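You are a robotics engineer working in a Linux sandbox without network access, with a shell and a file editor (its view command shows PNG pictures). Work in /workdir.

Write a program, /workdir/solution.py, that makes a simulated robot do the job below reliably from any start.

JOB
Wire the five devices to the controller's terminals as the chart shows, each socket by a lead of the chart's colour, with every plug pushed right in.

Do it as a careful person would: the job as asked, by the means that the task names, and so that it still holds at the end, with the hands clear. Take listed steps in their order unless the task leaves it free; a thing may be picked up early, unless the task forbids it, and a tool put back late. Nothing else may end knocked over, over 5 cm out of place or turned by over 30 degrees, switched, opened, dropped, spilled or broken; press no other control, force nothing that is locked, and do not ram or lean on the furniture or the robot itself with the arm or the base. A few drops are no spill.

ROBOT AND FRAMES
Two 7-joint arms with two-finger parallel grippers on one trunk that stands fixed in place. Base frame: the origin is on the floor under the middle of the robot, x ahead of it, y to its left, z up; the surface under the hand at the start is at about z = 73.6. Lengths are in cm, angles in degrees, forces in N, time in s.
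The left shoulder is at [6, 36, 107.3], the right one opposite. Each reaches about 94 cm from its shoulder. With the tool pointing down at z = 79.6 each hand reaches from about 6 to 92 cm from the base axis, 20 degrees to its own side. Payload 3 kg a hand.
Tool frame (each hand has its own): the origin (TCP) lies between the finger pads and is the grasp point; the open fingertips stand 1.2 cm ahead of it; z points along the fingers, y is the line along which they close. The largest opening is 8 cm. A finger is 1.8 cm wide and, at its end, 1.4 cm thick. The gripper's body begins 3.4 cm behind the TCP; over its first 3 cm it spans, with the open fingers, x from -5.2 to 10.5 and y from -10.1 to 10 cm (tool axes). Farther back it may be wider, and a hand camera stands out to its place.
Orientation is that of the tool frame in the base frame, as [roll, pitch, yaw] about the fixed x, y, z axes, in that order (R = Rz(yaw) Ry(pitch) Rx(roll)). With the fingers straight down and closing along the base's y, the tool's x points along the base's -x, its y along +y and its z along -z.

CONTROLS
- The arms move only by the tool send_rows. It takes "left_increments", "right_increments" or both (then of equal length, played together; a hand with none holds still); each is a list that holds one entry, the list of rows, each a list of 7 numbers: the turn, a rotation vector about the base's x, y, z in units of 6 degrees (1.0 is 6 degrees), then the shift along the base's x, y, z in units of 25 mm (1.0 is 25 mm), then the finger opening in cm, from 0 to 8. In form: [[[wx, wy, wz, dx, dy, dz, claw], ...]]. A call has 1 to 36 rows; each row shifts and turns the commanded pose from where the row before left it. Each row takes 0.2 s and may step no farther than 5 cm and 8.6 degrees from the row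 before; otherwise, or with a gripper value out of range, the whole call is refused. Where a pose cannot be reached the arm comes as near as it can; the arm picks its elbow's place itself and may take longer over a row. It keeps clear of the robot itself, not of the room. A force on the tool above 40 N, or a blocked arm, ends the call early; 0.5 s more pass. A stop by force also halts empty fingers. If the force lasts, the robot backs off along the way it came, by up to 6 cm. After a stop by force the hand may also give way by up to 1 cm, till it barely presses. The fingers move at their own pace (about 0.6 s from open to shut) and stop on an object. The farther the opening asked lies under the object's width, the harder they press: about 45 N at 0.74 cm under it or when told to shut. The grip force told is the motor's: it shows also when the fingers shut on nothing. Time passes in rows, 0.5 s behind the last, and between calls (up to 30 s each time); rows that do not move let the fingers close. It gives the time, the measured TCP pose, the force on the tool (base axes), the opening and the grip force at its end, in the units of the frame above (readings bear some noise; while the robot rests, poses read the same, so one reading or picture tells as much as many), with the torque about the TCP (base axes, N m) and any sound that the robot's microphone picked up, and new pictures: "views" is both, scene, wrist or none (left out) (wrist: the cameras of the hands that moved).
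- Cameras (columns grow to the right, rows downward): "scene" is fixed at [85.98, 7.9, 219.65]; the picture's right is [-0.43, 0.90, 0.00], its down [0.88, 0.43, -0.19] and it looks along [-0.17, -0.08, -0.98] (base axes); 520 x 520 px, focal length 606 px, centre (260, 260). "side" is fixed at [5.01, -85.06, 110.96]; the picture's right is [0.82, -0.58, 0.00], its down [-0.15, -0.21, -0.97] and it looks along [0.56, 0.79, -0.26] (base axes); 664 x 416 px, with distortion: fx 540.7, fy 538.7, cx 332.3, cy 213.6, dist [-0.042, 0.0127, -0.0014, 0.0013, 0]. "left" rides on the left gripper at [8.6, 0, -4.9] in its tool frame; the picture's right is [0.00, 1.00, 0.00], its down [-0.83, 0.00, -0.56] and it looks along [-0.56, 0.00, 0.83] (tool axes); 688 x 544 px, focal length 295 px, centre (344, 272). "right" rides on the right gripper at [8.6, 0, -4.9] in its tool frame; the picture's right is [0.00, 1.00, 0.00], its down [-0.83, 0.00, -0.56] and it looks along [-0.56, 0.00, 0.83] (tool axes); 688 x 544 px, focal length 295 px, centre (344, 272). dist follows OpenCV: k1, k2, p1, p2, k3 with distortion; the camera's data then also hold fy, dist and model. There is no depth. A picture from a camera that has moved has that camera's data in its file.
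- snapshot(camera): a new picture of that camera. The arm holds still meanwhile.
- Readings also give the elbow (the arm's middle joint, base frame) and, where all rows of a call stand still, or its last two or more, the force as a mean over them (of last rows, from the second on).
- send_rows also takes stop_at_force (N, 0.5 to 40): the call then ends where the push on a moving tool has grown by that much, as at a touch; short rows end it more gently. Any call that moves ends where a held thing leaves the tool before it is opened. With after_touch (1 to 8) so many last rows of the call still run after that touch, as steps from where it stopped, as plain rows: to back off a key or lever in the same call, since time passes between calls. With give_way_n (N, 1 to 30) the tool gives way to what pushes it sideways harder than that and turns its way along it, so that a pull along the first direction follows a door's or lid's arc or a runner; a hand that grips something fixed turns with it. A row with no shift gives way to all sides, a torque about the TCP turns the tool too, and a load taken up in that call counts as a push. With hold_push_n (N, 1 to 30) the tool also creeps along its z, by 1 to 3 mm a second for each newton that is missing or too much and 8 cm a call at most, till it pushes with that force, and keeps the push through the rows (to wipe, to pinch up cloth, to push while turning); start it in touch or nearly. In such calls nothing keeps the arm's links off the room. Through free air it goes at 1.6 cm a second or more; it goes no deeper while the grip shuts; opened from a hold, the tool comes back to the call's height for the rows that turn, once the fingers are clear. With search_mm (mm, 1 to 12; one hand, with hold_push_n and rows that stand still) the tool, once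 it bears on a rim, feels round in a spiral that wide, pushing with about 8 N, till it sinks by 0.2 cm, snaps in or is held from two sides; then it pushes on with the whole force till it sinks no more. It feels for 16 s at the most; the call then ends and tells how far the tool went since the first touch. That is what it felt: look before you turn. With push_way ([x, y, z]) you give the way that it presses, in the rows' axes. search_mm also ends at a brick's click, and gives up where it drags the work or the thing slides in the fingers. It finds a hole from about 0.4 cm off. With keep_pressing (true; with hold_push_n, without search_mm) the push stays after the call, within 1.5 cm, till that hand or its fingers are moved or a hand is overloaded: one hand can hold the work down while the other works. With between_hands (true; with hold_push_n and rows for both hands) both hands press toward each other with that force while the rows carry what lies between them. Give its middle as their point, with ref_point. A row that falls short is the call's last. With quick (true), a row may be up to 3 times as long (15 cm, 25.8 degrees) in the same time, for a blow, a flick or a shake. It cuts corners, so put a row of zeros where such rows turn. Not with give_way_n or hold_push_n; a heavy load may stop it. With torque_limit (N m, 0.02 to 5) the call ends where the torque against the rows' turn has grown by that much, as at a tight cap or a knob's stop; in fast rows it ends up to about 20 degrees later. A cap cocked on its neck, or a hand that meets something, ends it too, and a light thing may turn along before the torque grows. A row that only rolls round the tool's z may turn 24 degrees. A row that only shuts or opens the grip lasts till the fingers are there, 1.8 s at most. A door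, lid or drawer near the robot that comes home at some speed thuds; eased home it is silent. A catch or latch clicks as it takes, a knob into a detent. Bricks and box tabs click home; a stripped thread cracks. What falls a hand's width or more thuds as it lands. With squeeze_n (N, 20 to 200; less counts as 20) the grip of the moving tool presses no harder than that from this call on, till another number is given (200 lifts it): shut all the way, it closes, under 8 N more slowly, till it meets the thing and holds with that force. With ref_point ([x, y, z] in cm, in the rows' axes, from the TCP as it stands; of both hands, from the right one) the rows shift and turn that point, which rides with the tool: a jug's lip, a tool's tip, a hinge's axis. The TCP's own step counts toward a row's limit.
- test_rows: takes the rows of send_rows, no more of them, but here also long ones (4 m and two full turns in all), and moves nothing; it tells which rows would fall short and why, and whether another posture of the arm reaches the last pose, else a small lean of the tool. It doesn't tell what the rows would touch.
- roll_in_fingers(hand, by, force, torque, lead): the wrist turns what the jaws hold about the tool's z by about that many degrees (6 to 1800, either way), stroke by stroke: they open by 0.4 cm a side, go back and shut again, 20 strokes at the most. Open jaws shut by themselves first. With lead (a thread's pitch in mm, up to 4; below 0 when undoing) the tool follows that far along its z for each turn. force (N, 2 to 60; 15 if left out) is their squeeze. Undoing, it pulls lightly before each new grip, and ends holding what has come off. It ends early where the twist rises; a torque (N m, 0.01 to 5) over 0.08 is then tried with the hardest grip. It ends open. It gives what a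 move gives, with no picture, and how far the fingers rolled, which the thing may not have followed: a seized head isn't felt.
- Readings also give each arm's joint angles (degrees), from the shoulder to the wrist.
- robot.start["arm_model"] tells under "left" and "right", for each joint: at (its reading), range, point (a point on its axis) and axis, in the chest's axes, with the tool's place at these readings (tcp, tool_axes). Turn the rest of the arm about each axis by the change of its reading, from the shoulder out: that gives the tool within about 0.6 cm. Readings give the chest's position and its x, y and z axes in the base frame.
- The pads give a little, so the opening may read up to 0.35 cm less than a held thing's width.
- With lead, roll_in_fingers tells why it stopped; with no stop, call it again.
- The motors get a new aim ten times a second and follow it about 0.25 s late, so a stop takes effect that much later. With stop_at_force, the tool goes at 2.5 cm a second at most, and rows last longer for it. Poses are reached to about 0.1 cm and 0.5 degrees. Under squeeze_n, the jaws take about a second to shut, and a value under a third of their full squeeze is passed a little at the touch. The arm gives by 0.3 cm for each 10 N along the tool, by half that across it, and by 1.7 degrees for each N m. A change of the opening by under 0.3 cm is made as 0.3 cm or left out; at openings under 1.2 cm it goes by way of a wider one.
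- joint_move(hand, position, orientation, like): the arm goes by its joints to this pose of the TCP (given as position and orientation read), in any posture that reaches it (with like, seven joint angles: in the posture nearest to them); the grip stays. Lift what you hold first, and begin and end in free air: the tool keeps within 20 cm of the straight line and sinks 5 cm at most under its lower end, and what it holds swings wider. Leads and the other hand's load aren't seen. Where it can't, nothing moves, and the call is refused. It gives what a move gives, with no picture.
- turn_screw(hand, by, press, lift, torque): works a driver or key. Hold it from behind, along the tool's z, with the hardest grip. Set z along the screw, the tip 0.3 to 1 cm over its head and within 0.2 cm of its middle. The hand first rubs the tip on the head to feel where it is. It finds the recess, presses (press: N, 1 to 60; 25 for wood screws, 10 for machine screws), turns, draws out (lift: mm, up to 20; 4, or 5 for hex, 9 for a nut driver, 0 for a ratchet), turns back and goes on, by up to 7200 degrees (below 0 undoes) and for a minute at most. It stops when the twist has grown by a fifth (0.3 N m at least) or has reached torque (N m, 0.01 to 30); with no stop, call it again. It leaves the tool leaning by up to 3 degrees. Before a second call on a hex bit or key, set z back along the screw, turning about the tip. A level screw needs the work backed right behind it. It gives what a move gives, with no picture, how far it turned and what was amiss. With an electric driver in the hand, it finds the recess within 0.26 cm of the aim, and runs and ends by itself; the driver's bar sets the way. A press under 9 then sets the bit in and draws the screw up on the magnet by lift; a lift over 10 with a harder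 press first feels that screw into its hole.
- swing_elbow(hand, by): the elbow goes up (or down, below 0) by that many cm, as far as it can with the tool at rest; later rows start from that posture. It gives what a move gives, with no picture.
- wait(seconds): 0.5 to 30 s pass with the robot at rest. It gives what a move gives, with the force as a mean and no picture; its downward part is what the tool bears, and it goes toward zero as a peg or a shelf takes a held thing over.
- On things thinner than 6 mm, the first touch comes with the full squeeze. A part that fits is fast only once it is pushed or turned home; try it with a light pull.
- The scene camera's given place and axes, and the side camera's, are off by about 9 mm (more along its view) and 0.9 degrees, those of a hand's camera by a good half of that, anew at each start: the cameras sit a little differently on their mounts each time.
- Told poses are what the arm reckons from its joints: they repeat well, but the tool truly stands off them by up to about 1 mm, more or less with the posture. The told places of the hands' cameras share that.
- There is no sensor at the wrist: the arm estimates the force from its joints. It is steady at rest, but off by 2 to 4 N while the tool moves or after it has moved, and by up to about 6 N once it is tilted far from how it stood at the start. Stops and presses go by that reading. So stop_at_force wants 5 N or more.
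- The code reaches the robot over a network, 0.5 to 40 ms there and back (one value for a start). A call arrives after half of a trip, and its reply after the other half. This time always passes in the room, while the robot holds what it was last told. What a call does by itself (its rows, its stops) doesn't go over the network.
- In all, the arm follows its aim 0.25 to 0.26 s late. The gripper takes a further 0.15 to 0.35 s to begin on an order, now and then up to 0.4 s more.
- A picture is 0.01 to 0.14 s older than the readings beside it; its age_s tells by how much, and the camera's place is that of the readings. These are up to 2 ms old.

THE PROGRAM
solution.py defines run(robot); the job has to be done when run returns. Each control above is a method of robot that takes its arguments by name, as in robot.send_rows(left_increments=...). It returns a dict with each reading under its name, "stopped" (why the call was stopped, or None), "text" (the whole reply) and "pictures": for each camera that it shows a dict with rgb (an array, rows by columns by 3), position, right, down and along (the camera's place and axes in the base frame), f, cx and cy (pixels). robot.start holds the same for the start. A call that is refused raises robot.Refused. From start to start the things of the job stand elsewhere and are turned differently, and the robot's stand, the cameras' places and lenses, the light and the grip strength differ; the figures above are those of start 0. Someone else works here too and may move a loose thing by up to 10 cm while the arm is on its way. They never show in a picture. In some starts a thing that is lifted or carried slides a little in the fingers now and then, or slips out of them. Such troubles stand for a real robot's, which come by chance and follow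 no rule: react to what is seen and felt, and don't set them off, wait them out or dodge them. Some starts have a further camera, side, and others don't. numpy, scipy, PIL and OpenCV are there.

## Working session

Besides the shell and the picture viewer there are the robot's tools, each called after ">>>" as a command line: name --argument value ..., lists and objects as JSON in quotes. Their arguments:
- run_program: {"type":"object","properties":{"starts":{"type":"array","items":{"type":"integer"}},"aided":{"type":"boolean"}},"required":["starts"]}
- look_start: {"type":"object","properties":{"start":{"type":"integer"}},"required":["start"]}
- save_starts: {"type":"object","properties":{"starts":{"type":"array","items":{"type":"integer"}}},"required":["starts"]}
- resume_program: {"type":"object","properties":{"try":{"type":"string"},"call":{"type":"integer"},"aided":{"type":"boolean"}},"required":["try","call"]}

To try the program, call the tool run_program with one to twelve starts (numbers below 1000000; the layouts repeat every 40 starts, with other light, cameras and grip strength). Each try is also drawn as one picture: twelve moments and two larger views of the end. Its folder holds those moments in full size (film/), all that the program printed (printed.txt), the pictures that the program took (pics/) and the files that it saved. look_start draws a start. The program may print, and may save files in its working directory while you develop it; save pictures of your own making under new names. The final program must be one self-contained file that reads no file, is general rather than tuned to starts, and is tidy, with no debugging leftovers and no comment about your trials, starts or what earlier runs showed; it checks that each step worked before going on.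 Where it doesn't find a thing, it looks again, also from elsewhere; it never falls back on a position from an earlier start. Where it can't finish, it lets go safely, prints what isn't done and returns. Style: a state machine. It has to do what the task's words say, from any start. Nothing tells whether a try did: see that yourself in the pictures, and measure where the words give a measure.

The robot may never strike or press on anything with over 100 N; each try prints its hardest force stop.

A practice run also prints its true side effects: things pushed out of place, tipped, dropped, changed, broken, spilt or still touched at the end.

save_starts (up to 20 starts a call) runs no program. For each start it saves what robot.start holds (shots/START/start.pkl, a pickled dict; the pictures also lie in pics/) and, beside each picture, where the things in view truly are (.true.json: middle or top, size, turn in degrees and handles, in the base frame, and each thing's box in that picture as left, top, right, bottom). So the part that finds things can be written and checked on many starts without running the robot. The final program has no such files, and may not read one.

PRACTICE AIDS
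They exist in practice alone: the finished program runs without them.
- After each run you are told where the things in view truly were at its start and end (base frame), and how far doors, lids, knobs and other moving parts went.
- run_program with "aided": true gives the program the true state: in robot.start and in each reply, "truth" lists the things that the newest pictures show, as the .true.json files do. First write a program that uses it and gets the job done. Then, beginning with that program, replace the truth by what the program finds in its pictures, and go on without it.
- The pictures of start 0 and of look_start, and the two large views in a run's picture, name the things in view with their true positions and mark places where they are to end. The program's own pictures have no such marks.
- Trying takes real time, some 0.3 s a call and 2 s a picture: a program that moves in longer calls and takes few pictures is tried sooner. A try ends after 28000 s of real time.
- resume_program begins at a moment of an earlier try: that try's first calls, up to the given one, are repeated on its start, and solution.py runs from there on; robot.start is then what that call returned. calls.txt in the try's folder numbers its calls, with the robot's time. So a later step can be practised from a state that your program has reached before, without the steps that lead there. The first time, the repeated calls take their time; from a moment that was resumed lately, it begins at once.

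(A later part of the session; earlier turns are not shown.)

```bash
cd /workdir && cat src/p3_leads.py
```

```text
# ---------------------------------------------------------------- plugs and cables

@dataclass(eq=False)
class Plug:
    """A plug, placed by the middle of its barrel; its pin points along yaw and pitch."""
    colour: int
    scale: float
    middle: np.ndarray
    yaw: float
    pitch: float = 0.0

    def point(self, behind):
        """The point on the axis that lies so many nominal cm behind the barrel's front."""
        along = self.scale * (PLUG_MIDDLE - np.asarray(behind))
        return self.middle + np.multiply.outer(along, heading(self.yaw, self.pitch))

    def moved(self, change):
        """The plug shifted ahead, left and up, and turned in yaw and pitch."""
        return replace(self, middle=self.middle + facing(self.yaw) @ change[:3],
                       yaw=self.yaw + change[3], pitch=self.pitch + change[4])

    def hulls(self, camera):
        """The outlines of barrel and neck in a picture."""
        angles = np.arange(16) * math.pi / 8
        circle = np.column_stack([np.cos(angles), np.sin(angles)])
        circle = self.scale * circle @ facing(self.yaw, self.pitch)[:, 1:].T
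        for part in (BARREL, NECK):
            rings = self.point(part[:, 0])[:, None] + part[:, 1, None, None] * circle
            pixels = camera.project(rings).reshape(-1, 2)
            yield pixels[cv2.convexHull(pixels.astype(np.float32), returnPoints=False)[:, 0]]

    def outside(self, camera, pixels):
        """How many pixels each of `pixels` lies outside the plug's outline."""
        distances = []
        for hull in self.hulls(camera):
            edges = np.roll(hull, -1, axis=0) - hull
            normals = edges[:, ::-1] * (1, -1) / np.maximum(length(edges), 1e-9)[:, None]
            distances.append((pixels @ normals.T - np.sum(normals * hull, axis=1)).max(axis=1))
        return np.min(distances, axis=0)


class Sight:
    """A hand camera's picture, sorted into the leads' colours."""

    def __init__(self, bench, hand, told, fingertips):
        self.bench, self.camera = bench, bench.camera(hand, told)
        self.cover = colour_cover(told.rgb, bench.grey[hand])
        self.coloured = self.cover.max(axis=0)
        self.finger_row = int(self.camera.project(fingertips)[1]) - 3
        self.pixels = np.stack(np.indices(self.coloured.shape)[::-1], axis=-1)

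    def around(self, plug):
        """The pixels on and about a plug that no other colour hides, and their cover."""
        corners = np.vstack(list(plug.hulls(self.camera)))
        margin = 0.35 * self.camera.focal / max(self.camera.depth(plug.middle), 5.0) + 1
        left, top = np.maximum(corners.min(axis=0) - margin, 0).astype(int)
        right, bottom = np.maximum(corners.max(axis=0) + margin + 1, 0).astype(int)
        pixels = self.pixels[top:bottom, left:right].reshape(-1, 2)
        own = self.cover[plug.colour, top:bottom, left:right].ravel()
        hidden = self.coloured[top:bottom, left:right].ravel() > own + 0.2
        front, end = self.camera.project(plug.point([0.0, PLUG_END + 0.1]))
        keep = ~hidden & ((pixels - end) @ (front - end) > 0)
        keep &= plug.outside(self.camera, pixels) < margin
        return pixels[keep], own[keep]

    def agreement(self, plug):
        """The shares of the plug's outline that its colour fills, and that it spills over."""
        pixels, own = self.around(plug)
        outside = plug.outside(self.camera, pixels)
        inner, outer = own[outside < -0.7], own[outside > 1.2]
        barrel = next(plug.hulls(self.camera)).astype(np.float32)
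        area = max(len(inner), 0.55 * cv2.contourArea(barrel), 1.0)
        return inner.sum() / area, outer.sum() / max(len(outer), 1)

    def shows(self, plug):
        filled, spilt = self.agreement(plug)
        return filled > 0.85 and spilt < 0.45


def fit_plug(sights, guess, spread):
    """The plug near `guess` that fits the pictures best; `spread` is how far off it may be."""
    plug, change = guess, np.zeros(5)
    for softness in (2.0, 0.6):
        patches = [(sight.camera, *sight.around(plug)) for sight in sights]

        def errors(values):
            moved = guess.moved(values * spread)
            return np.concatenate([values] + [
                expit(-moved.outside(camera, pixels) / softness) - own
                for camera, pixels, own in patches])

        change = least_squares(errors, change, ftol=1e-3, max_nfev=15).x
        plug = guess.moved(change * spread)
    return plug


class Scene:
    """What a sight shows of the leads that lie on the bench."""

    def __init__(self, sight, seated):
        self.sight, self.camera, self.bench = sight, sight.camera, sight.bench
        self.ground = self.camera.at_height(sight.pixels, 0.4)
        near = length(self.ground - self.camera.position) < 2.0 * self.camera.position[2]
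        open_view = ((inside_edge(self.ground) > 0) & near).astype(np.uint8)
        open_view[sight.finger_row:] = 0
        hulls = [self.camera.project(solid.corners) for solid in self.bench.solids]
        for hull in hulls + [hull for plug in seated for hull in plug.hulls(self.camera)]:
            cv2.fillConvexPoly(open_view, cv2.convexHull(hull.round().astype(np.int32)), 0)
        self.open_view = open_view.astype(np.float32)
        self.plugs = [plug for colour in COLOURS for plug in self.find_plugs(colour)]
        self.cables = self.cable_points()

    def rough_plugs(self, colour):
        """Places and yaws at which the colour has about a plug's shape, the likeliest first."""
        cover = self.sight.cover[colour]
        solid = cv2.morphologyEx(cover, cv2.MORPH_CLOSE, np.ones((2, 2))) * self.open_view > 0.5
        radius = cv2.distanceTransform(solid.astype(np.uint8), cv2.DIST_L2, 5)
        thick = radius * self.camera.depth(self.ground) / self.camera.focal > 0.42
        spots = self.camera.at_height(self.sight.pixels[thick], PLUG_RADIUS * self.bench.scale)
        spots = spots[np.unique(np.round(spots / 0.2), axis=0, return_index=True)[1]][:1500]
        along = np.linspace(-1.2, 1.2, 5)
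        template = ((0.4, along, (-0.35, 0.0, 0.35)), (0.15, (-2.7, -2.3, -1.9), [0.0]),
                    (-0.15, (2.2, 2.6), (-0.2, 0.2)), (-0.2, along, (-1.0, 1.0)),
                    (-0.1, (-2.7, -2.3), (-0.7, 0.7)))
        yaws = np.arange(-180.0, 180.0, 7.5)
        scores = 0.0
        for weight, ahead, left in template:
            offsets = [self.bench.scale * lattice(ahead, left, [0.0]) @ facing(y).T for y in yaws]
            scores += weight * self.camera.read(cover, spots[:, None, None] + offsets).mean(axis=2)
        best = scores.max(axis=1)
        return [(spots[k], yaws[scores[k].argmax()]) for k in np.argsort(-best) if best[k] > 0.3]

    def find_plugs(self, colour):
        plugs, tried = [], []
        for spot, yaw in self.rough_plugs(colour):
            if any(length(other.point([0.6, 1.6, 2.6]) - spot).min() < 0.85 for other in tried):
                continue
            guesses = [Plug(colour, self.bench.scale, spot, yaw + flip) for flip in (0.0, 180.0)]
            plug = max((fit_plug([self.sight], guess, LYING_SPREAD) for guess in guesses),
                       key=lambda each: np.subtract(*self.sight.agreement(each)))
            tried += [guesses[0], plug]
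            if self.sight.shows(plug) and all(length(p.middle - plug.middle) > 0.8 for p in plugs):
                plugs.append(plug)
        return plugs

    def cable_points(self):
        """Bench points under all that is coloured and isn't one of the plugs."""
        plugs = np.zeros(self.open_view.shape, np.uint8)
        for hull in (hull for plug in self.plugs for hull in plug.hulls(self.camera)):
            cv2.fillConvexPoly(plugs, hull.round().astype(np.int32), 1)
        cables = self.sight.coloured * self.open_view * (1 - cv2.dilate(plugs, np.ones((5, 5))))
        cables = ndimage.binary_opening(cables > 0.5, np.ones((2, 2)))
        points = self.camera.at_height(self.sight.pixels[cables], CABLE_RADIUS)
        return np.unique(points.round(1), axis=0)

    def hidden_share(self, plug, behind):
        """How much of the plug's top is covered by other colours, at these places along it."""
        others = np.delete(self.sight.cover, plug.colour, axis=0).max(axis=0)
        return self.camera.read(others, plug.point(behind)).mean()

    def cable_start(self, plug):
        """Where the plug's cable seems to begin, on the bench, and its bearing there."""
        pixels = self.camera.project(plug.point([PLUG_END - 1.0, PLUG_END]))
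        before, start = self.camera.at_height(pixels, CABLE_RADIUS)
        return start, bearing(start - before)

    def trace(self, plug, ends):
        """Follows a plug's cable by a beam search.

        Gives (cost, course) of the best way to each of the plugs in `ends` that was reached,
        and under None that of the best way of a cable's length that ends anywhere.
        """
        step, unseen = 0.5, 0.2
        turns = np.array([-34.0, -18.0, -7.0, 0.0, 7.0, 18.0, 34.0])
        bare = 1 - np.maximum(self.sight.cover[plug.colour], 0.7 * self.sight.coloured)
        bare[self.camera.rgb[..., :2].min(axis=2) > 235] *= 0.4
        tolls = (cv2.GaussianBlur(bare, (0, 0), 0.8) - unseen) * self.open_view
        start, way = self.cable_start(plug)
        courses, ways, costs = start[None, None], np.array([way]), np.zeros(1)
        goals = [(end, *self.cable_start(end)) for end in ends if end is not plug]
        full = round(CABLE_LENGTH / step)
        found = {}
        for count in range(1, round(1.3 * full)):
            parents = np.repeat(np.arange(len(ways)), len(turns))
            ways = np.add.outer(ways, turns).ravel()
            angles = np.radians(ways)
            heads = courses[parents, -1] + step * np.column_stack(
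                [np.cos(angles), np.sin(angles), 0 * angles])
            costs = np.add.outer(costs, (turns / 45) ** 2).ravel()
            costs += unseen + self.camera.read(tolls, heads)
            order = np.argsort(costs)
            cells = (np.round(heads[:, :2] / 0.25) @ (1e3, 1e6) + np.round(wrap(ways) / 15))[order]
            keep = order[np.sort(np.unique(cells, return_index=True)[1])[:700]]
            courses = np.concatenate([courses[parents[keep]], heads[keep, None]], axis=1)
            heads, ways, costs = heads[keep], ways[keep], costs[keep]
            if count == full:
                found[None] = costs[0], courses[0]
            for end, place, way in goals if count > 0.6 * full else []:
                arrived = np.flatnonzero((length(heads - place) < 0.5) & (abs(wrap(ways - way)) > 120))
                if len(arrived):
                    cost = costs[arrived[0]] + 0.5 * max(0, abs(count - full) - 0.12 * full)
                    if cost < found.get(end, (np.inf,))[0]:
                        found[end] = cost, courses[arrived[0]]
        return found

    def leads(self, colour, anchors):
        """Pairs off the ends of one colour: its lying plugs and the seated `anchors`.

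        Gives for each end its partner, or None, and the course of its cable.
        """
        lying = [plug for plug in self.plugs if plug.colour == colour]
        traces = {end: self.trace(end, lying if end in anchors else lying + anchors)
                  for end in anchors + lying}

        def link(one, other):
            there = traces[one].get(other, (np.inf, None))
            back = traces.get(other, {}).get(one, (np.inf, None))
            return there if there[0] <= back[0] else (back[0], back[1][::-1])

        def pairings(ends):
            if not ends:
                yield 0.0, {}
                return
            for other in [None] + ends[1:]:
                cost = link(ends[0], other)[0] if other else min(link(ends[0], None)[0], 8.0) + 2.0
                for more, pairs in pairings([end for end in ends[1:] if end is not other]):
                    yield cost + more, {**pairs, ends[0]: other, other: ends[0]}

        pairs = min(pairings(list(traces)), key=lambda each: each[0])[1]
        return {end: (pairs[end], link(end, pairs[end])[1]) for end in traces}
```

```bash
cd /workdir && cat src/p4_plan.py src/p5_job.py dev/spy.py dev/util.py dev/mont.py dev/x_touch.py
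```

```text
# ---------------------------------------------------------------- planning

HAND_POINTS = np.vstack([
    lattice((-0.9, 0.9), (-2.5, -1.2, 1.2, 2.5), (FINGER_LENGTH, -1.0)),
    lattice((-3.2, 0.0, 3.2), np.linspace(-10.2, 10.2, 17), (-3.4, -10.0)),
    lattice((5.0, 7.0, 9.0, 11.0), (-2.2, 0.0, 2.2), (-3.4, -9.0)),
    [7.5 * heading(yaw) - height * UP for yaw in range(0, 360, 30) for height in (13, 19, 25)]])


@dataclass
class Grip:
    """A way to take a plug, or to take its cable and draw that to `goal`."""
    cost: float
    hand: str
    pose: Pose
    opening: float
    plug: Plug
    goal: np.ndarray = None


def hand_points(pose):
    return pose.place + HAND_POINTS @ pose.axes.T


def hand_gap(bench, *path):
    """How near the hand comes to the unit or the chart along a path."""
    poses = [path[0]] + [start.towards(goal, share) for start, goal in zip(path, path[1:])
                         for share in np.linspace(0.05, 1.0, 20)]
    return bench.gap(np.vstack([hand_points(pose) for pose in poses])).min()


def route(rig, hand, goal):
    """A path to the goal that goes over the leads, the unit and the chart."""
    start = rig.pose(hand)
    wanted = min(3.0, hand_gap(rig.bench, start), hand_gap(rig.bench, goal)) - 0.1
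    for height in (TRAVEL_HEIGHT, 26.0, 35.0):
        path = [rig.within_reach(hand, pose.at_height(height))
                for pose in (start, goal) if pose.place[2] < height - 1] + [goal]
        if hand_gap(rig.bench, start, *path) > wanted:
            break
    return path


def viewpoint(x, y, tilt=-21.0, height=30.0):
    """The tool pose that puts the hand's camera over this place."""
    return Pose(np.array([x, y, height]) - tool_axes(0.0, tilt) @ CAMERA_ON_TOOL, 0.0, tilt)


def grip_pose(point, yaw, tilt, depth, floor):
    """The pose with `point` so far beyond the TCP, but the fingertips no lower than `floor`."""
    pose = Pose(point - depth * tool_axes(yaw, tilt)[:, 2], yaw, tilt)
    return pose.shifted(max(0.0, floor - hand_points(pose)[:, 2].min()) * UP)


def finger_gap(points, centre, yaw, opening):
    """How far the nearest of the points is from the patch of bench that the open fingers span."""
    size = (FINGER_HALF_WIDTH, opening / 2 + FINGER_THICKNESS)
    return (np.abs((points - centre) @ facing(yaw)[:, :2]) - size).max(axis=1).min(initial=9.0)


def plug_points(plugs):
    """Points along the sides of the plugs' barrels and pins."""
    outline = np.vstack([lattice(np.linspace(-1.3, 1.6, 5), (-0.55, 0.55), [0.0]),
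                         lattice((-2.4, -1.9, 2.2, 2.7, 3.2), (-0.2, 0.2), [0.0])])
    return np.reshape([plug.middle + plug.scale * outline @ facing(plug.yaw).T for plug in plugs],
                      (-1, 3))


def arm_choices(rig, pose):
    """The hands, and the turns of their wrists, that may take this pose: (cost, hand, pose)."""
    gap = hand_gap(rig.bench, pose)
    if gap < 0.35:
        return
    for hand, turns in itertools.product(HANDS, (-1, 0, 1)):
        turned = replace(pose, yaw=wrap(pose.yaw) + 360.0 * turns)
        across = -SIDE[hand] * pose.place[1]
        spare_turn, spare_reach = rig.spare_turn(hand, turned), rig.spare_reach(hand, turned)
        if across < 22.0 and spare_turn > -15.0 and spare_reach > 0.0:
            yield (0.06 * max(0.0, 15.0 - spare_turn) + 0.2 * max(0.0, 4.0 - spare_reach)
                   + 0.04 * max(0.0, across) + 0.5 * max(0.0, 1.5 - gap)
                   + 0.002 * abs(turned.yaw)), hand, turned


def plug_grips(rig, scene, plug):
    """The ways to take a plug by its barrel."""
    others = plug_points([other for other in scene.plugs
                          if length((other.middle - plug.middle)[:2]) > 0.7])
    for behind, skew, lean in itertools.product((1.75, 1.4, 2.1), (0, -12, 12, -22, 22), (0, 10)):
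        centre, yaw, opening = plug.point(behind), plug.yaw + skew, PICK_OPENING + 0.03 * abs(skew)
        to_plugs = finger_gap(others, centre, yaw, opening)
        to_cables = finger_gap(scene.cables, centre, yaw, opening)
        if to_plugs < 0.0 or scene.hidden_share(plug, behind + np.linspace(-1, 1, 9)) > 0.05:
            continue
        cost = (abs(behind - 1.75) + 0.05 * abs(skew) + 0.1 * lean + 2 * max(0.0, 0.5 - to_plugs)
                + 1.5 * max(0.0, 0.4 - to_cables) + 1.5 * (to_cables < 0))
        tilt = np.clip(plug.pitch + lean, -10.0, 12.0)
        pose = grip_pose(centre, yaw, tilt, GRIP_DEPTH, FINGER_FLOOR + 0.15 * (to_cables < 0))
        for more, hand, turned in arm_choices(rig, pose):
            yield Grip(cost + more, hand, turned, opening, plug)


def crowding(rig, clutter, spots):
    """How bad the spots are for a plug to lie on: near clutter, an edge or the unit, or far off."""
    room = cKDTree(np.vstack([clutter[:, :2], np.zeros(2)])).query(spots[:, :2])[0]
    reach = np.min([length((spots - rig.shoulder(hand))[:, :2]) for hand in HANDS], axis=0)
    return (1.0 * np.maximum(0.0, 4.0 - room) + 1.5 * np.maximum(0.0, 5.0 - inside_edge(spots))
            + 0.6 * np.maximum(0.0, 12.5 - rig.bench.gap(spots + 5.0 * UP))
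            + 0.8 * np.maximum(0.0, reach - 73.0))


def cable_grips(rig, scene, plug, course, anchor):
    """The ways to take a cable and draw its plug, where `course` begins, into the open."""
    plugs = plug_points(scene.plugs)
    own = cKDTree(course).query(scene.cables)[0] < 0.55
    clutter = np.vstack([scene.cables[~own], plug_points([p for p in scene.plugs if p is not plug])])
    pulls = np.array([far * heading(yaw) for far in (5, 8, 12, 16) for yaw in range(0, 360, 20)])
    for k in range(3, len(course) - 3, 2):
        point, along = course[k], k * length(course[1] - course[0])
        if scene.camera.read(scene.sight.cover[plug.colour] * scene.open_view, point) < 0.7:
            continue
        goals = point + pulls
        back = course[0] - goals
        landing = goals + back * (along + 2.4) / length(back)[:, None]
        pull_costs = crowding(rig, clutter, landing) + 0.06 * length(pulls)
        pull_costs[(length(back) < along + 2.0) | (inside_edge(goals) < 2.5)] = np.inf
        if anchor:
            slack = max(CABLE_LENGTH - along - 4.0, length(point - anchor.point(PLUG_END)))
            pull_costs[length(goals - anchor.point(PLUG_END)) > slack] = np.inf
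        near = scene.cables[length(scene.cables - point) < 4.0]
        near = near[cKDTree(course[max(k - 7, 0):k + 8]).query(near)[0] > 0.55]
        for side, tilt in itertools.product((0, 180, 30, -30, 150, 210), (0, 12, -15, -30)):
            yaw = bearing(course[k - 2] - course[k + 2]) + side
            gap = finger_gap(np.vstack([near, plugs]), point, yaw, TUG_OPENING)
            if gap < 0.0:
                continue
            cost = 0.12 * along + 0.03 * abs(tilt) + (side % 180 > 0) + 2 * max(0.0, 0.5 - gap)
            pose = grip_pose(point * (1, 1, 0), yaw, tilt, FINGER_LENGTH, 0.0)
            for more, hand, turned in arm_choices(rig, pose):
                for j in np.argsort(pull_costs)[:5]:
                    if np.isfinite(pull_costs[j]):
                        yield Grip(cost + more + pull_costs[j], hand, turned,
                                   TUG_OPENING + (side % 180 > 0), plug, goals[j])


# ---------------------------------------------------------------- the job

class Job:
    def __init__(self, robot):
        self.bench = Bench()
        self.rig = Rig(robot, self.bench)

    def view_with_both(self, x, y, z, yaw, tilt):
        """Brings the hands to mirrored poses; gives their (hand, camera) views."""
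        poses = {hand: Pose([x, SIDE[hand] * y, z], SIDE[hand] * yaw, tilt) for hand in HANDS}
        self.rig.move_both({hand: [self.rig.within_reach(hand, pose)]
                            for hand, pose in poses.items()}, settle=2)
        return [(hand, self.rig.picture(hand)) for hand in HANDS]

    def survey(self):
        rig, bench = self.rig, self.bench
        rig.move_both({hand: [Pose([40.0, 17.0 * SIDE[hand], 32.0], 0.0, 10.0)] for hand in HANDS})
        views = self.view_with_both(40, 17, 20, -15, 15)
        bench.values[:4] = max(search_sockets(camera) for _, camera in views)[1:]
        assert bench.fit(views)
        views += self.view_with_both(-7, 14.5, 14, 10, 20)
        views += self.view_with_both(-12, 24, 14, -40, 15)
        rig.opening = dict.fromkeys(HANDS, PICK_OPENING)
        on_tool = {hand: [] for hand in HANDS}
        for pose in ((-9, 22, 13, -90, 0), (-3, 20, 22, 0, -21)):
            for hand, told in self.view_with_both(*pose):
                place, axes = rig.reading(hand)
                on_tool[hand].append(told.placed((told.position - place) @ axes, axes.T @ told.axes))
                views.append((hand, told))
        assert bench.fit(views)
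        for hand, told in views[-2:]:
            bench.sight_fingers(hand, on_tool[hand], rig.width(hand))
            bench.measure_grey(hand, told)
        bench.adjust()
        bench.outline_unit()


# ---- practice-only logging
import pickle, time, copy, traceback
np.set_printoptions(suppress=True, precision=2, linewidth=200)
_LOG = open('log.txt', 'w', buffering=1) if __name__ != 'solution' or True else None
_T0 = time.time()
def log(*a): print(*a, file=_LOG)
class Spy:
    def __init__(s, robot): s._r = robot; s.start = robot.start; s.Refused = robot.Refused; s.n = 0; s.job = None
    def __getattr__(s, name):
        def call(**k):
            s.n += 1
            r = getattr(s._r, name)(**k)
            with open('replies.pkl', 'ab') as f:
                pickle.dump((s.n, name, k, {**r, 'pictures': {c: {a: b for a, b in p.items() if a != 'rgb'} for c, p in r.get('pictures', {}).items()}}), f)
            if name == 'snapshot': log('  %d snap %s' % (s.n, k['camera']))
            elif name == 'test_rows':
                if 'every row' not in r['text']: log('  %d test' % s.n, list(k)[0][:1], r['text'][:170].replace('\n', ' | '))
            else:
                hands = [h for h in HANDS if h + '_increments' in k or k.get('hand') == h]
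                b = s.job.bench; o = []
                for h in hands:
                    p, a = b.from_base(np.array(r[h + '_position']), Rotation.from_euler('xyz', r[h + '_orientation'], degrees=True).as_matrix())
                    q = s.job.rig.as_pose(h, p, a)
                    o.append('%s%s y%.0f t%.1f F%s w%.2f' % (h[0], p, q.yaw, q.tilt, (np.array(r[h + '_force']) @ b.axes).round().astype(int), r[h + '_width']))
                extra = [l for l in r['text'].split('\n') if l.strip() and not l.startswith(('left_', 'right_', 'chest', 'clock', 'left joints', 'right joints')) and l != r['stopped']]
                log('  %d %.1f/%d' % (s.n, r['clock'], time.time() - _T0), *o, ('STOP ' + r['stopped'][:130]) if r['stopped'] else '', ' | '.join(e[:110] for e in extra))
            return r
        return call
import json,glob,cv2,numpy as np,sys,os
sys.path.insert(0,'/workdir/dev')
from mont import mont
def load_src(*parts):
    ns={'__name__':'sol'}
    import types; m=types.ModuleType('sol'); sys.modules['sol']=m
    for f in sorted(glob.glob('/workdir/src/p*.py')):
        exec(compile(open(f).read(),f,'exec'),m.__dict__)
    return m
def pic(f):
    d=json.load(open(f[:-4]+'.json')); d['rgb']=cv2.imread(f)[...,::-1]; return d
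import pickle
def survey_data(S,pat='runs/008*'):
    for d in sorted(glob.glob('/workdir/'+pat)):
        b=S.Bench(); b.values=pickle.load(open(d+'/bench.pkl','rb'))
        yield int(d.split('start')[1]),b,{h:[S.Camera.of(pic(f)) for f in sorted(glob.glob(f'{d}/pics/*_{h}.png'))[1:]] for h in S.HANDS}
CAX=np.array([[0,1,0],[-.829,0,-.559],[-.559,0,.829]]).T
def tool_of(S,told):
    st=tool_of.__dict__.setdefault('st',pickle.load(open('/workdir/shots/0/start.pkl','rb')))
    c0=S.Camera.of(st['pictures']['left']); T=S.DOWN
    cp=(c0.position-st['left_position'])@T; ax=T.T@c0.axes
    R=told.axes@ax.T
    return told.position-R@cp,R
def sight(S,b,h,told):
    p,R=b.from_base(*tool_of(S,told)); return S.Sight(b,h,told,p+R@S.FINGER_CORNER)
PAL=np.array([[0,0,255],[0,255,255],[0,255,0],[255,80,0]])
def draw(S,s,plugs=(),k=2,mask=False,lines=()):
    im=np.ascontiguousarray(s.camera.rgb[...,::-1])
    if mask: im=np.clip(im*.3+np.einsum('chw,cd->hwd',s.cover,PAL)*.7,0,255).astype('u1')
    im=cv2.resize(im,None,fx=k,fy=k,interpolation=cv2.INTER_CUBIC)
    I=lambda q:np.round(((np.asarray(q)+.5)*k-.5)*8).astype('i4')
    for p in plugs:
        for hl in p.hulls(s.camera): cv2.polylines(im,[I(hl)],True,(255,255,255),1,cv2.LINE_AA,3)
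        cv2.polylines(im,[I(s.camera.project(p.point([0,-1.6])))],False,(255,0,255),1,cv2.LINE_AA,3)
    for l in lines: cv2.polylines(im,[I(s.camera.project(l))],False,(255,255,255),1,cv2.LINE_AA,3)
    return np.ascontiguousarray(im[::-1,::-1])
def benches(S):
    D=pickle.load(open('/workdir/tmp/d008.pkl','rb'))
    for n,b,V in survey_data(S):
        b.values,b.grey,place=D[n]; b.outline_unit(); b.solids.append(S.chart_stand(place)); yield n,b,V
import sys,cv2,numpy as np
def mont(files,out,cols=2,scale=1.4,flip=True):
    ims=[]
    for f in files:
        a=cv2.imread(f) if isinstance(f,str) else f
        if flip and isinstance(f,str) and ('left' in f or 'right' in f): a=a[::-1,::-1]
        a=cv2.resize(np.ascontiguousarray(a),None,fx=scale,fy=scale,interpolation=cv2.INTER_CUBIC if scale>1 else cv2.INTER_AREA)
        if isinstance(f,str): cv2.putText(a,f.split('/')[-1],(5,20),0,0.6,(255,0,255),2)
        ims.append(a)
    H=max(i.shape[0] for i in ims);W=max(i.shape[1] for i in ims)
    rows=-(-len(ims)//cols)
    o=np.zeros((rows*H,cols*W,3),np.uint8)
    for k,i in enumerate(ims): o[k//cols*H:k//cols*H+i.shape[0],k%cols*W:k%cols*W+i.shape[1]]=i
    cv2.imwrite(out,o)
if __name__=='__main__':
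    mont(sys.argv[4:],sys.argv[1],int(sys.argv[2]),float(sys.argv[3]))
def run(robot):
    spy=Spy(robot); j=spy.job=Job(spy); j.survey(); rig=j.rig; b=j.bench
    for h in HANDS:
        s=SIDE[h]
        rig.move(OTHER[h],*route(rig,OTHER[h],Pose([-10,-48*s,26])))
        rig.move(h,*route(rig,h,Pose([9.8,27*s,8],-90*s)),speed=12)
        for x,z in ((9.8,8.6),(9.8,7),(9.8,4),(3,6),(0,6)) if h=='left' else ((9.8,6),(3,6),(0,6)):
            rig.move(h,Pose([x,25.5*s,z],-90*s),speed=6)
            rig.move(h,Pose([x,21*s,z],-90*s),speed=1.2,stop_at_force=14)
            log('TOUCH',h,x,z,'height over tcp %.2f'%(12.8*b.scale-z),'extent %.2f'%(abs(rig.pose(h).place[1])-19.0*b.scale))
            rig.move(h,Pose([x,26*s,z],-90*s),speed=6)
    rig.move('right',*route(rig,'right',Pose([-12,-12,30],90)))
    rig.move('left',Pose([-12,14,44],-90,45),settle=2); rig.picture('left')
    rig.move('right',Pose([-12,-12,30],0),settle=2); rig.picture('left')
```

View /workdir/start0/pics/000_scene.png

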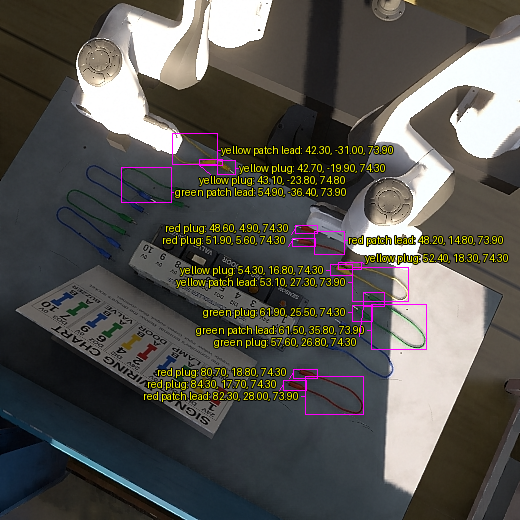

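View /workdir/start0/pics/000_side.png

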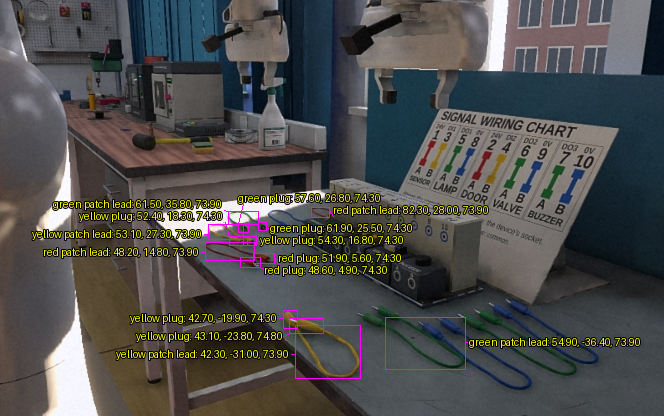

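```bash
cd /workdir && ls runs tmp shots && python3 dev/mont.py tmp/m.png 2 1.2 runs/008_start3/pics/0*_left.png 2>/dev/null; ls runs/008_start3/pics; cat runs/010*/log.txt | head -30
```

```text
runs:
003_start0
004_start0
005_start0
006_start0
006_start40
006_start80
007_start0
007_start1
007_start10
007_start13
007_start14
007_start2
007_start20
007_start23
007_start5
007_start6
007_start8
007_start9
008_start10
008_start17
008_start20
008_start23
008_start3
008_start40
008_start6
008_start8
009_start17
009_start40
010_start5

shots:
0
1
10
11
12
13
14
15
16
17
18
19
2
20
21
22
23
24
25
26
27
3
4
5
6
7
8
9

tmp:
a.png
b.png
d007.pkl
d008.pkl
sc0.png
sc1.png
sc2.png
000_left.json
000_left.png
000_right.json
000_right.png
000_scene.json
000_scene.png
000_side.json
000_side.png
003_left.json
003_left.png
004_right.json
004_right.png
007_left.json
007_left.png
008_right.json
008_right.png
010_left.json
010_left.png
011_right.json
011_right.png
014_left.json
014_left.png
015_right.json
015_right.png
018_left.json
018_left.png
019_right.json
019_right.png
021_left.json
021_left.png
022_right.json
022_right.png
024_left.json
024_left.png
025_right.json
025_right.png
028_left.json
028_left.png
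029_right.json
029_right.png
031_left.json
031_left.png
032_right.json
032_right.png
034_scene.json
034_scene.png
  1 2.5/1 l[40.15 16.96 32.05] y-0 t10.0 F[ 0 -1  0] w8.00 r[ 40.02 -17.05  31.99] y0 t9.9 F[0 0 1] w8.00  
  2 4.8/2 l[40.07 16.94 20.1 ] y-15 t15.1 F[ 0 -1  0] w8.00 r[ 39.95 -17.01  20.  ] y15 t15.0 F[ 0 -2  1] w8.00  
  3 snap left
  4 snap right
  5 9.0/7 l[-6.93 14.47 14.03] y10 t20.1 F[ 2 -1  0] w8.00 r[ -7.   -14.53  14.01] y-10 t20.0 F[0 1 1] w8.00  
  6 snap left
  7 snap right
  8 11.6/10 l[-11.88  23.94  14.02] y-40 t14.8 F[-1  0  2] w8.00 r[-12.   -24.01  14.01] y40 t15.2 F[ 2  1 -1] w8.00  
  9 snap left
  10 snap right
  11 14.0/12 l[-8.95 22.01 13.09] y-90 t0.2 F[ 0 -1  1] w2.11 r[ -9.05 -22.03  12.94] y90 t-0.1 F[ 0 -2 -2] w2.11  
  12 snap left
  13 snap right
  14 17.6/15 l[-3.04 19.95 22.01] y-0 t-21.0 F[0 0 0] w2.11 r[ -3.05 -19.95  21.96] y0 t-21.2 F[ 1 -1  0] w2.11  
  15 snap left
  16 snap right
  17 20.4/18 r[-10.08 -48.03  26.03] y-0 t0.2 F[0 1 0] w2.11  
  18 24.4/21 l[ 9.8  26.97  8.1 ] y-90 t0.2 F[0 0 0] w2.11  
  19 25.3/21 l[ 9.73 25.47  8.71] y-90 t0.2 F[1 1 0] w2.11  
  20 29.6/23 l[ 9.75 21.21  8.68] y-90 t0.5 F[1 5 1] w2.11  
TOUCH left 9.8 8.6 height over tcp 4.49 extent 1.78
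  21 31.1/25 l[ 9.65 25.93  8.68] y-90 t0.2 F[0 0 1] w2.11  
  22 32.1/25 l[ 9.69 25.4   7.04] y-90 t0.2 F[0 0 1] w2.11  
  23 34.2/26 l[ 9.66 24.56  7.07] y-90 t0.7 F[0 1 1] w2.11 STOP stopped in row 8 (left hand): the force on the tool changed by as much as was asked; the commanded pose now lies on the row's line 
TOUCH left 9.8 7 height over tcp 6.09 extent 5.13
  24 35.1/27 l[ 9.84 25.92  7.05] y-90 t-0.6 F[ 1 -1  0] w2.11  
  25 36.2/28 l[ 9.84 25.47  4.  ] y-90 t-0.6 F[-1  0  0] w2.11  
  26 38.3/29 l[ 9.85 24.59  3.99] y-90 t-0.0 F[0 1 1] w2.11 STOP stopped in row 8 (left hand): the force on the tool changed by as much as was asked; the commanded pose now lies on the row's line 
TOUCH left 9.8 4 height over tcp 9.09 extent 5.17
  27 39.3/30 l[ 9.71 25.97  4.06] y-90 t-0.7 F[ 1 -1  0] w2.11  
```

```bash
cd /workdir && python3 dev/mont.py tmp/m.png 2 1.1 runs/008_start3/pics/0{07,21,24,28}_left.png runs/008_start3/pics/0{25,29}_right.png; ls runs/006_start0/film runs/006_start0/pics | head -80
```

```text
runs/006_start0/film:
00_0s.png
01_5s.png
02_12s.png
03_19s.png
04_24s.png
05_30s.png
06_35s.png
07_41s.png
08_47s.png
09_52s.png
10_59s.png
11_59s.png

runs/006_start0/pics:
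000_left.json
000_left.png
000_right.json
000_right.png
000_scene.json
000_scene.png
000_side.json
000_side.png
009_left.json
009_left.png
011_left.json
011_left.png
014_left.json
014_left.png
020_left.json
020_left.png
024_left.json
024_left.png
029_left.json
029_left.png
034_left.json
034_left.png
039_left.json
039_left.png
043_left.json
043_left.png
048_left.json
048_left.png
053_left.json
053_left.png
058_left.json
058_left.png
```

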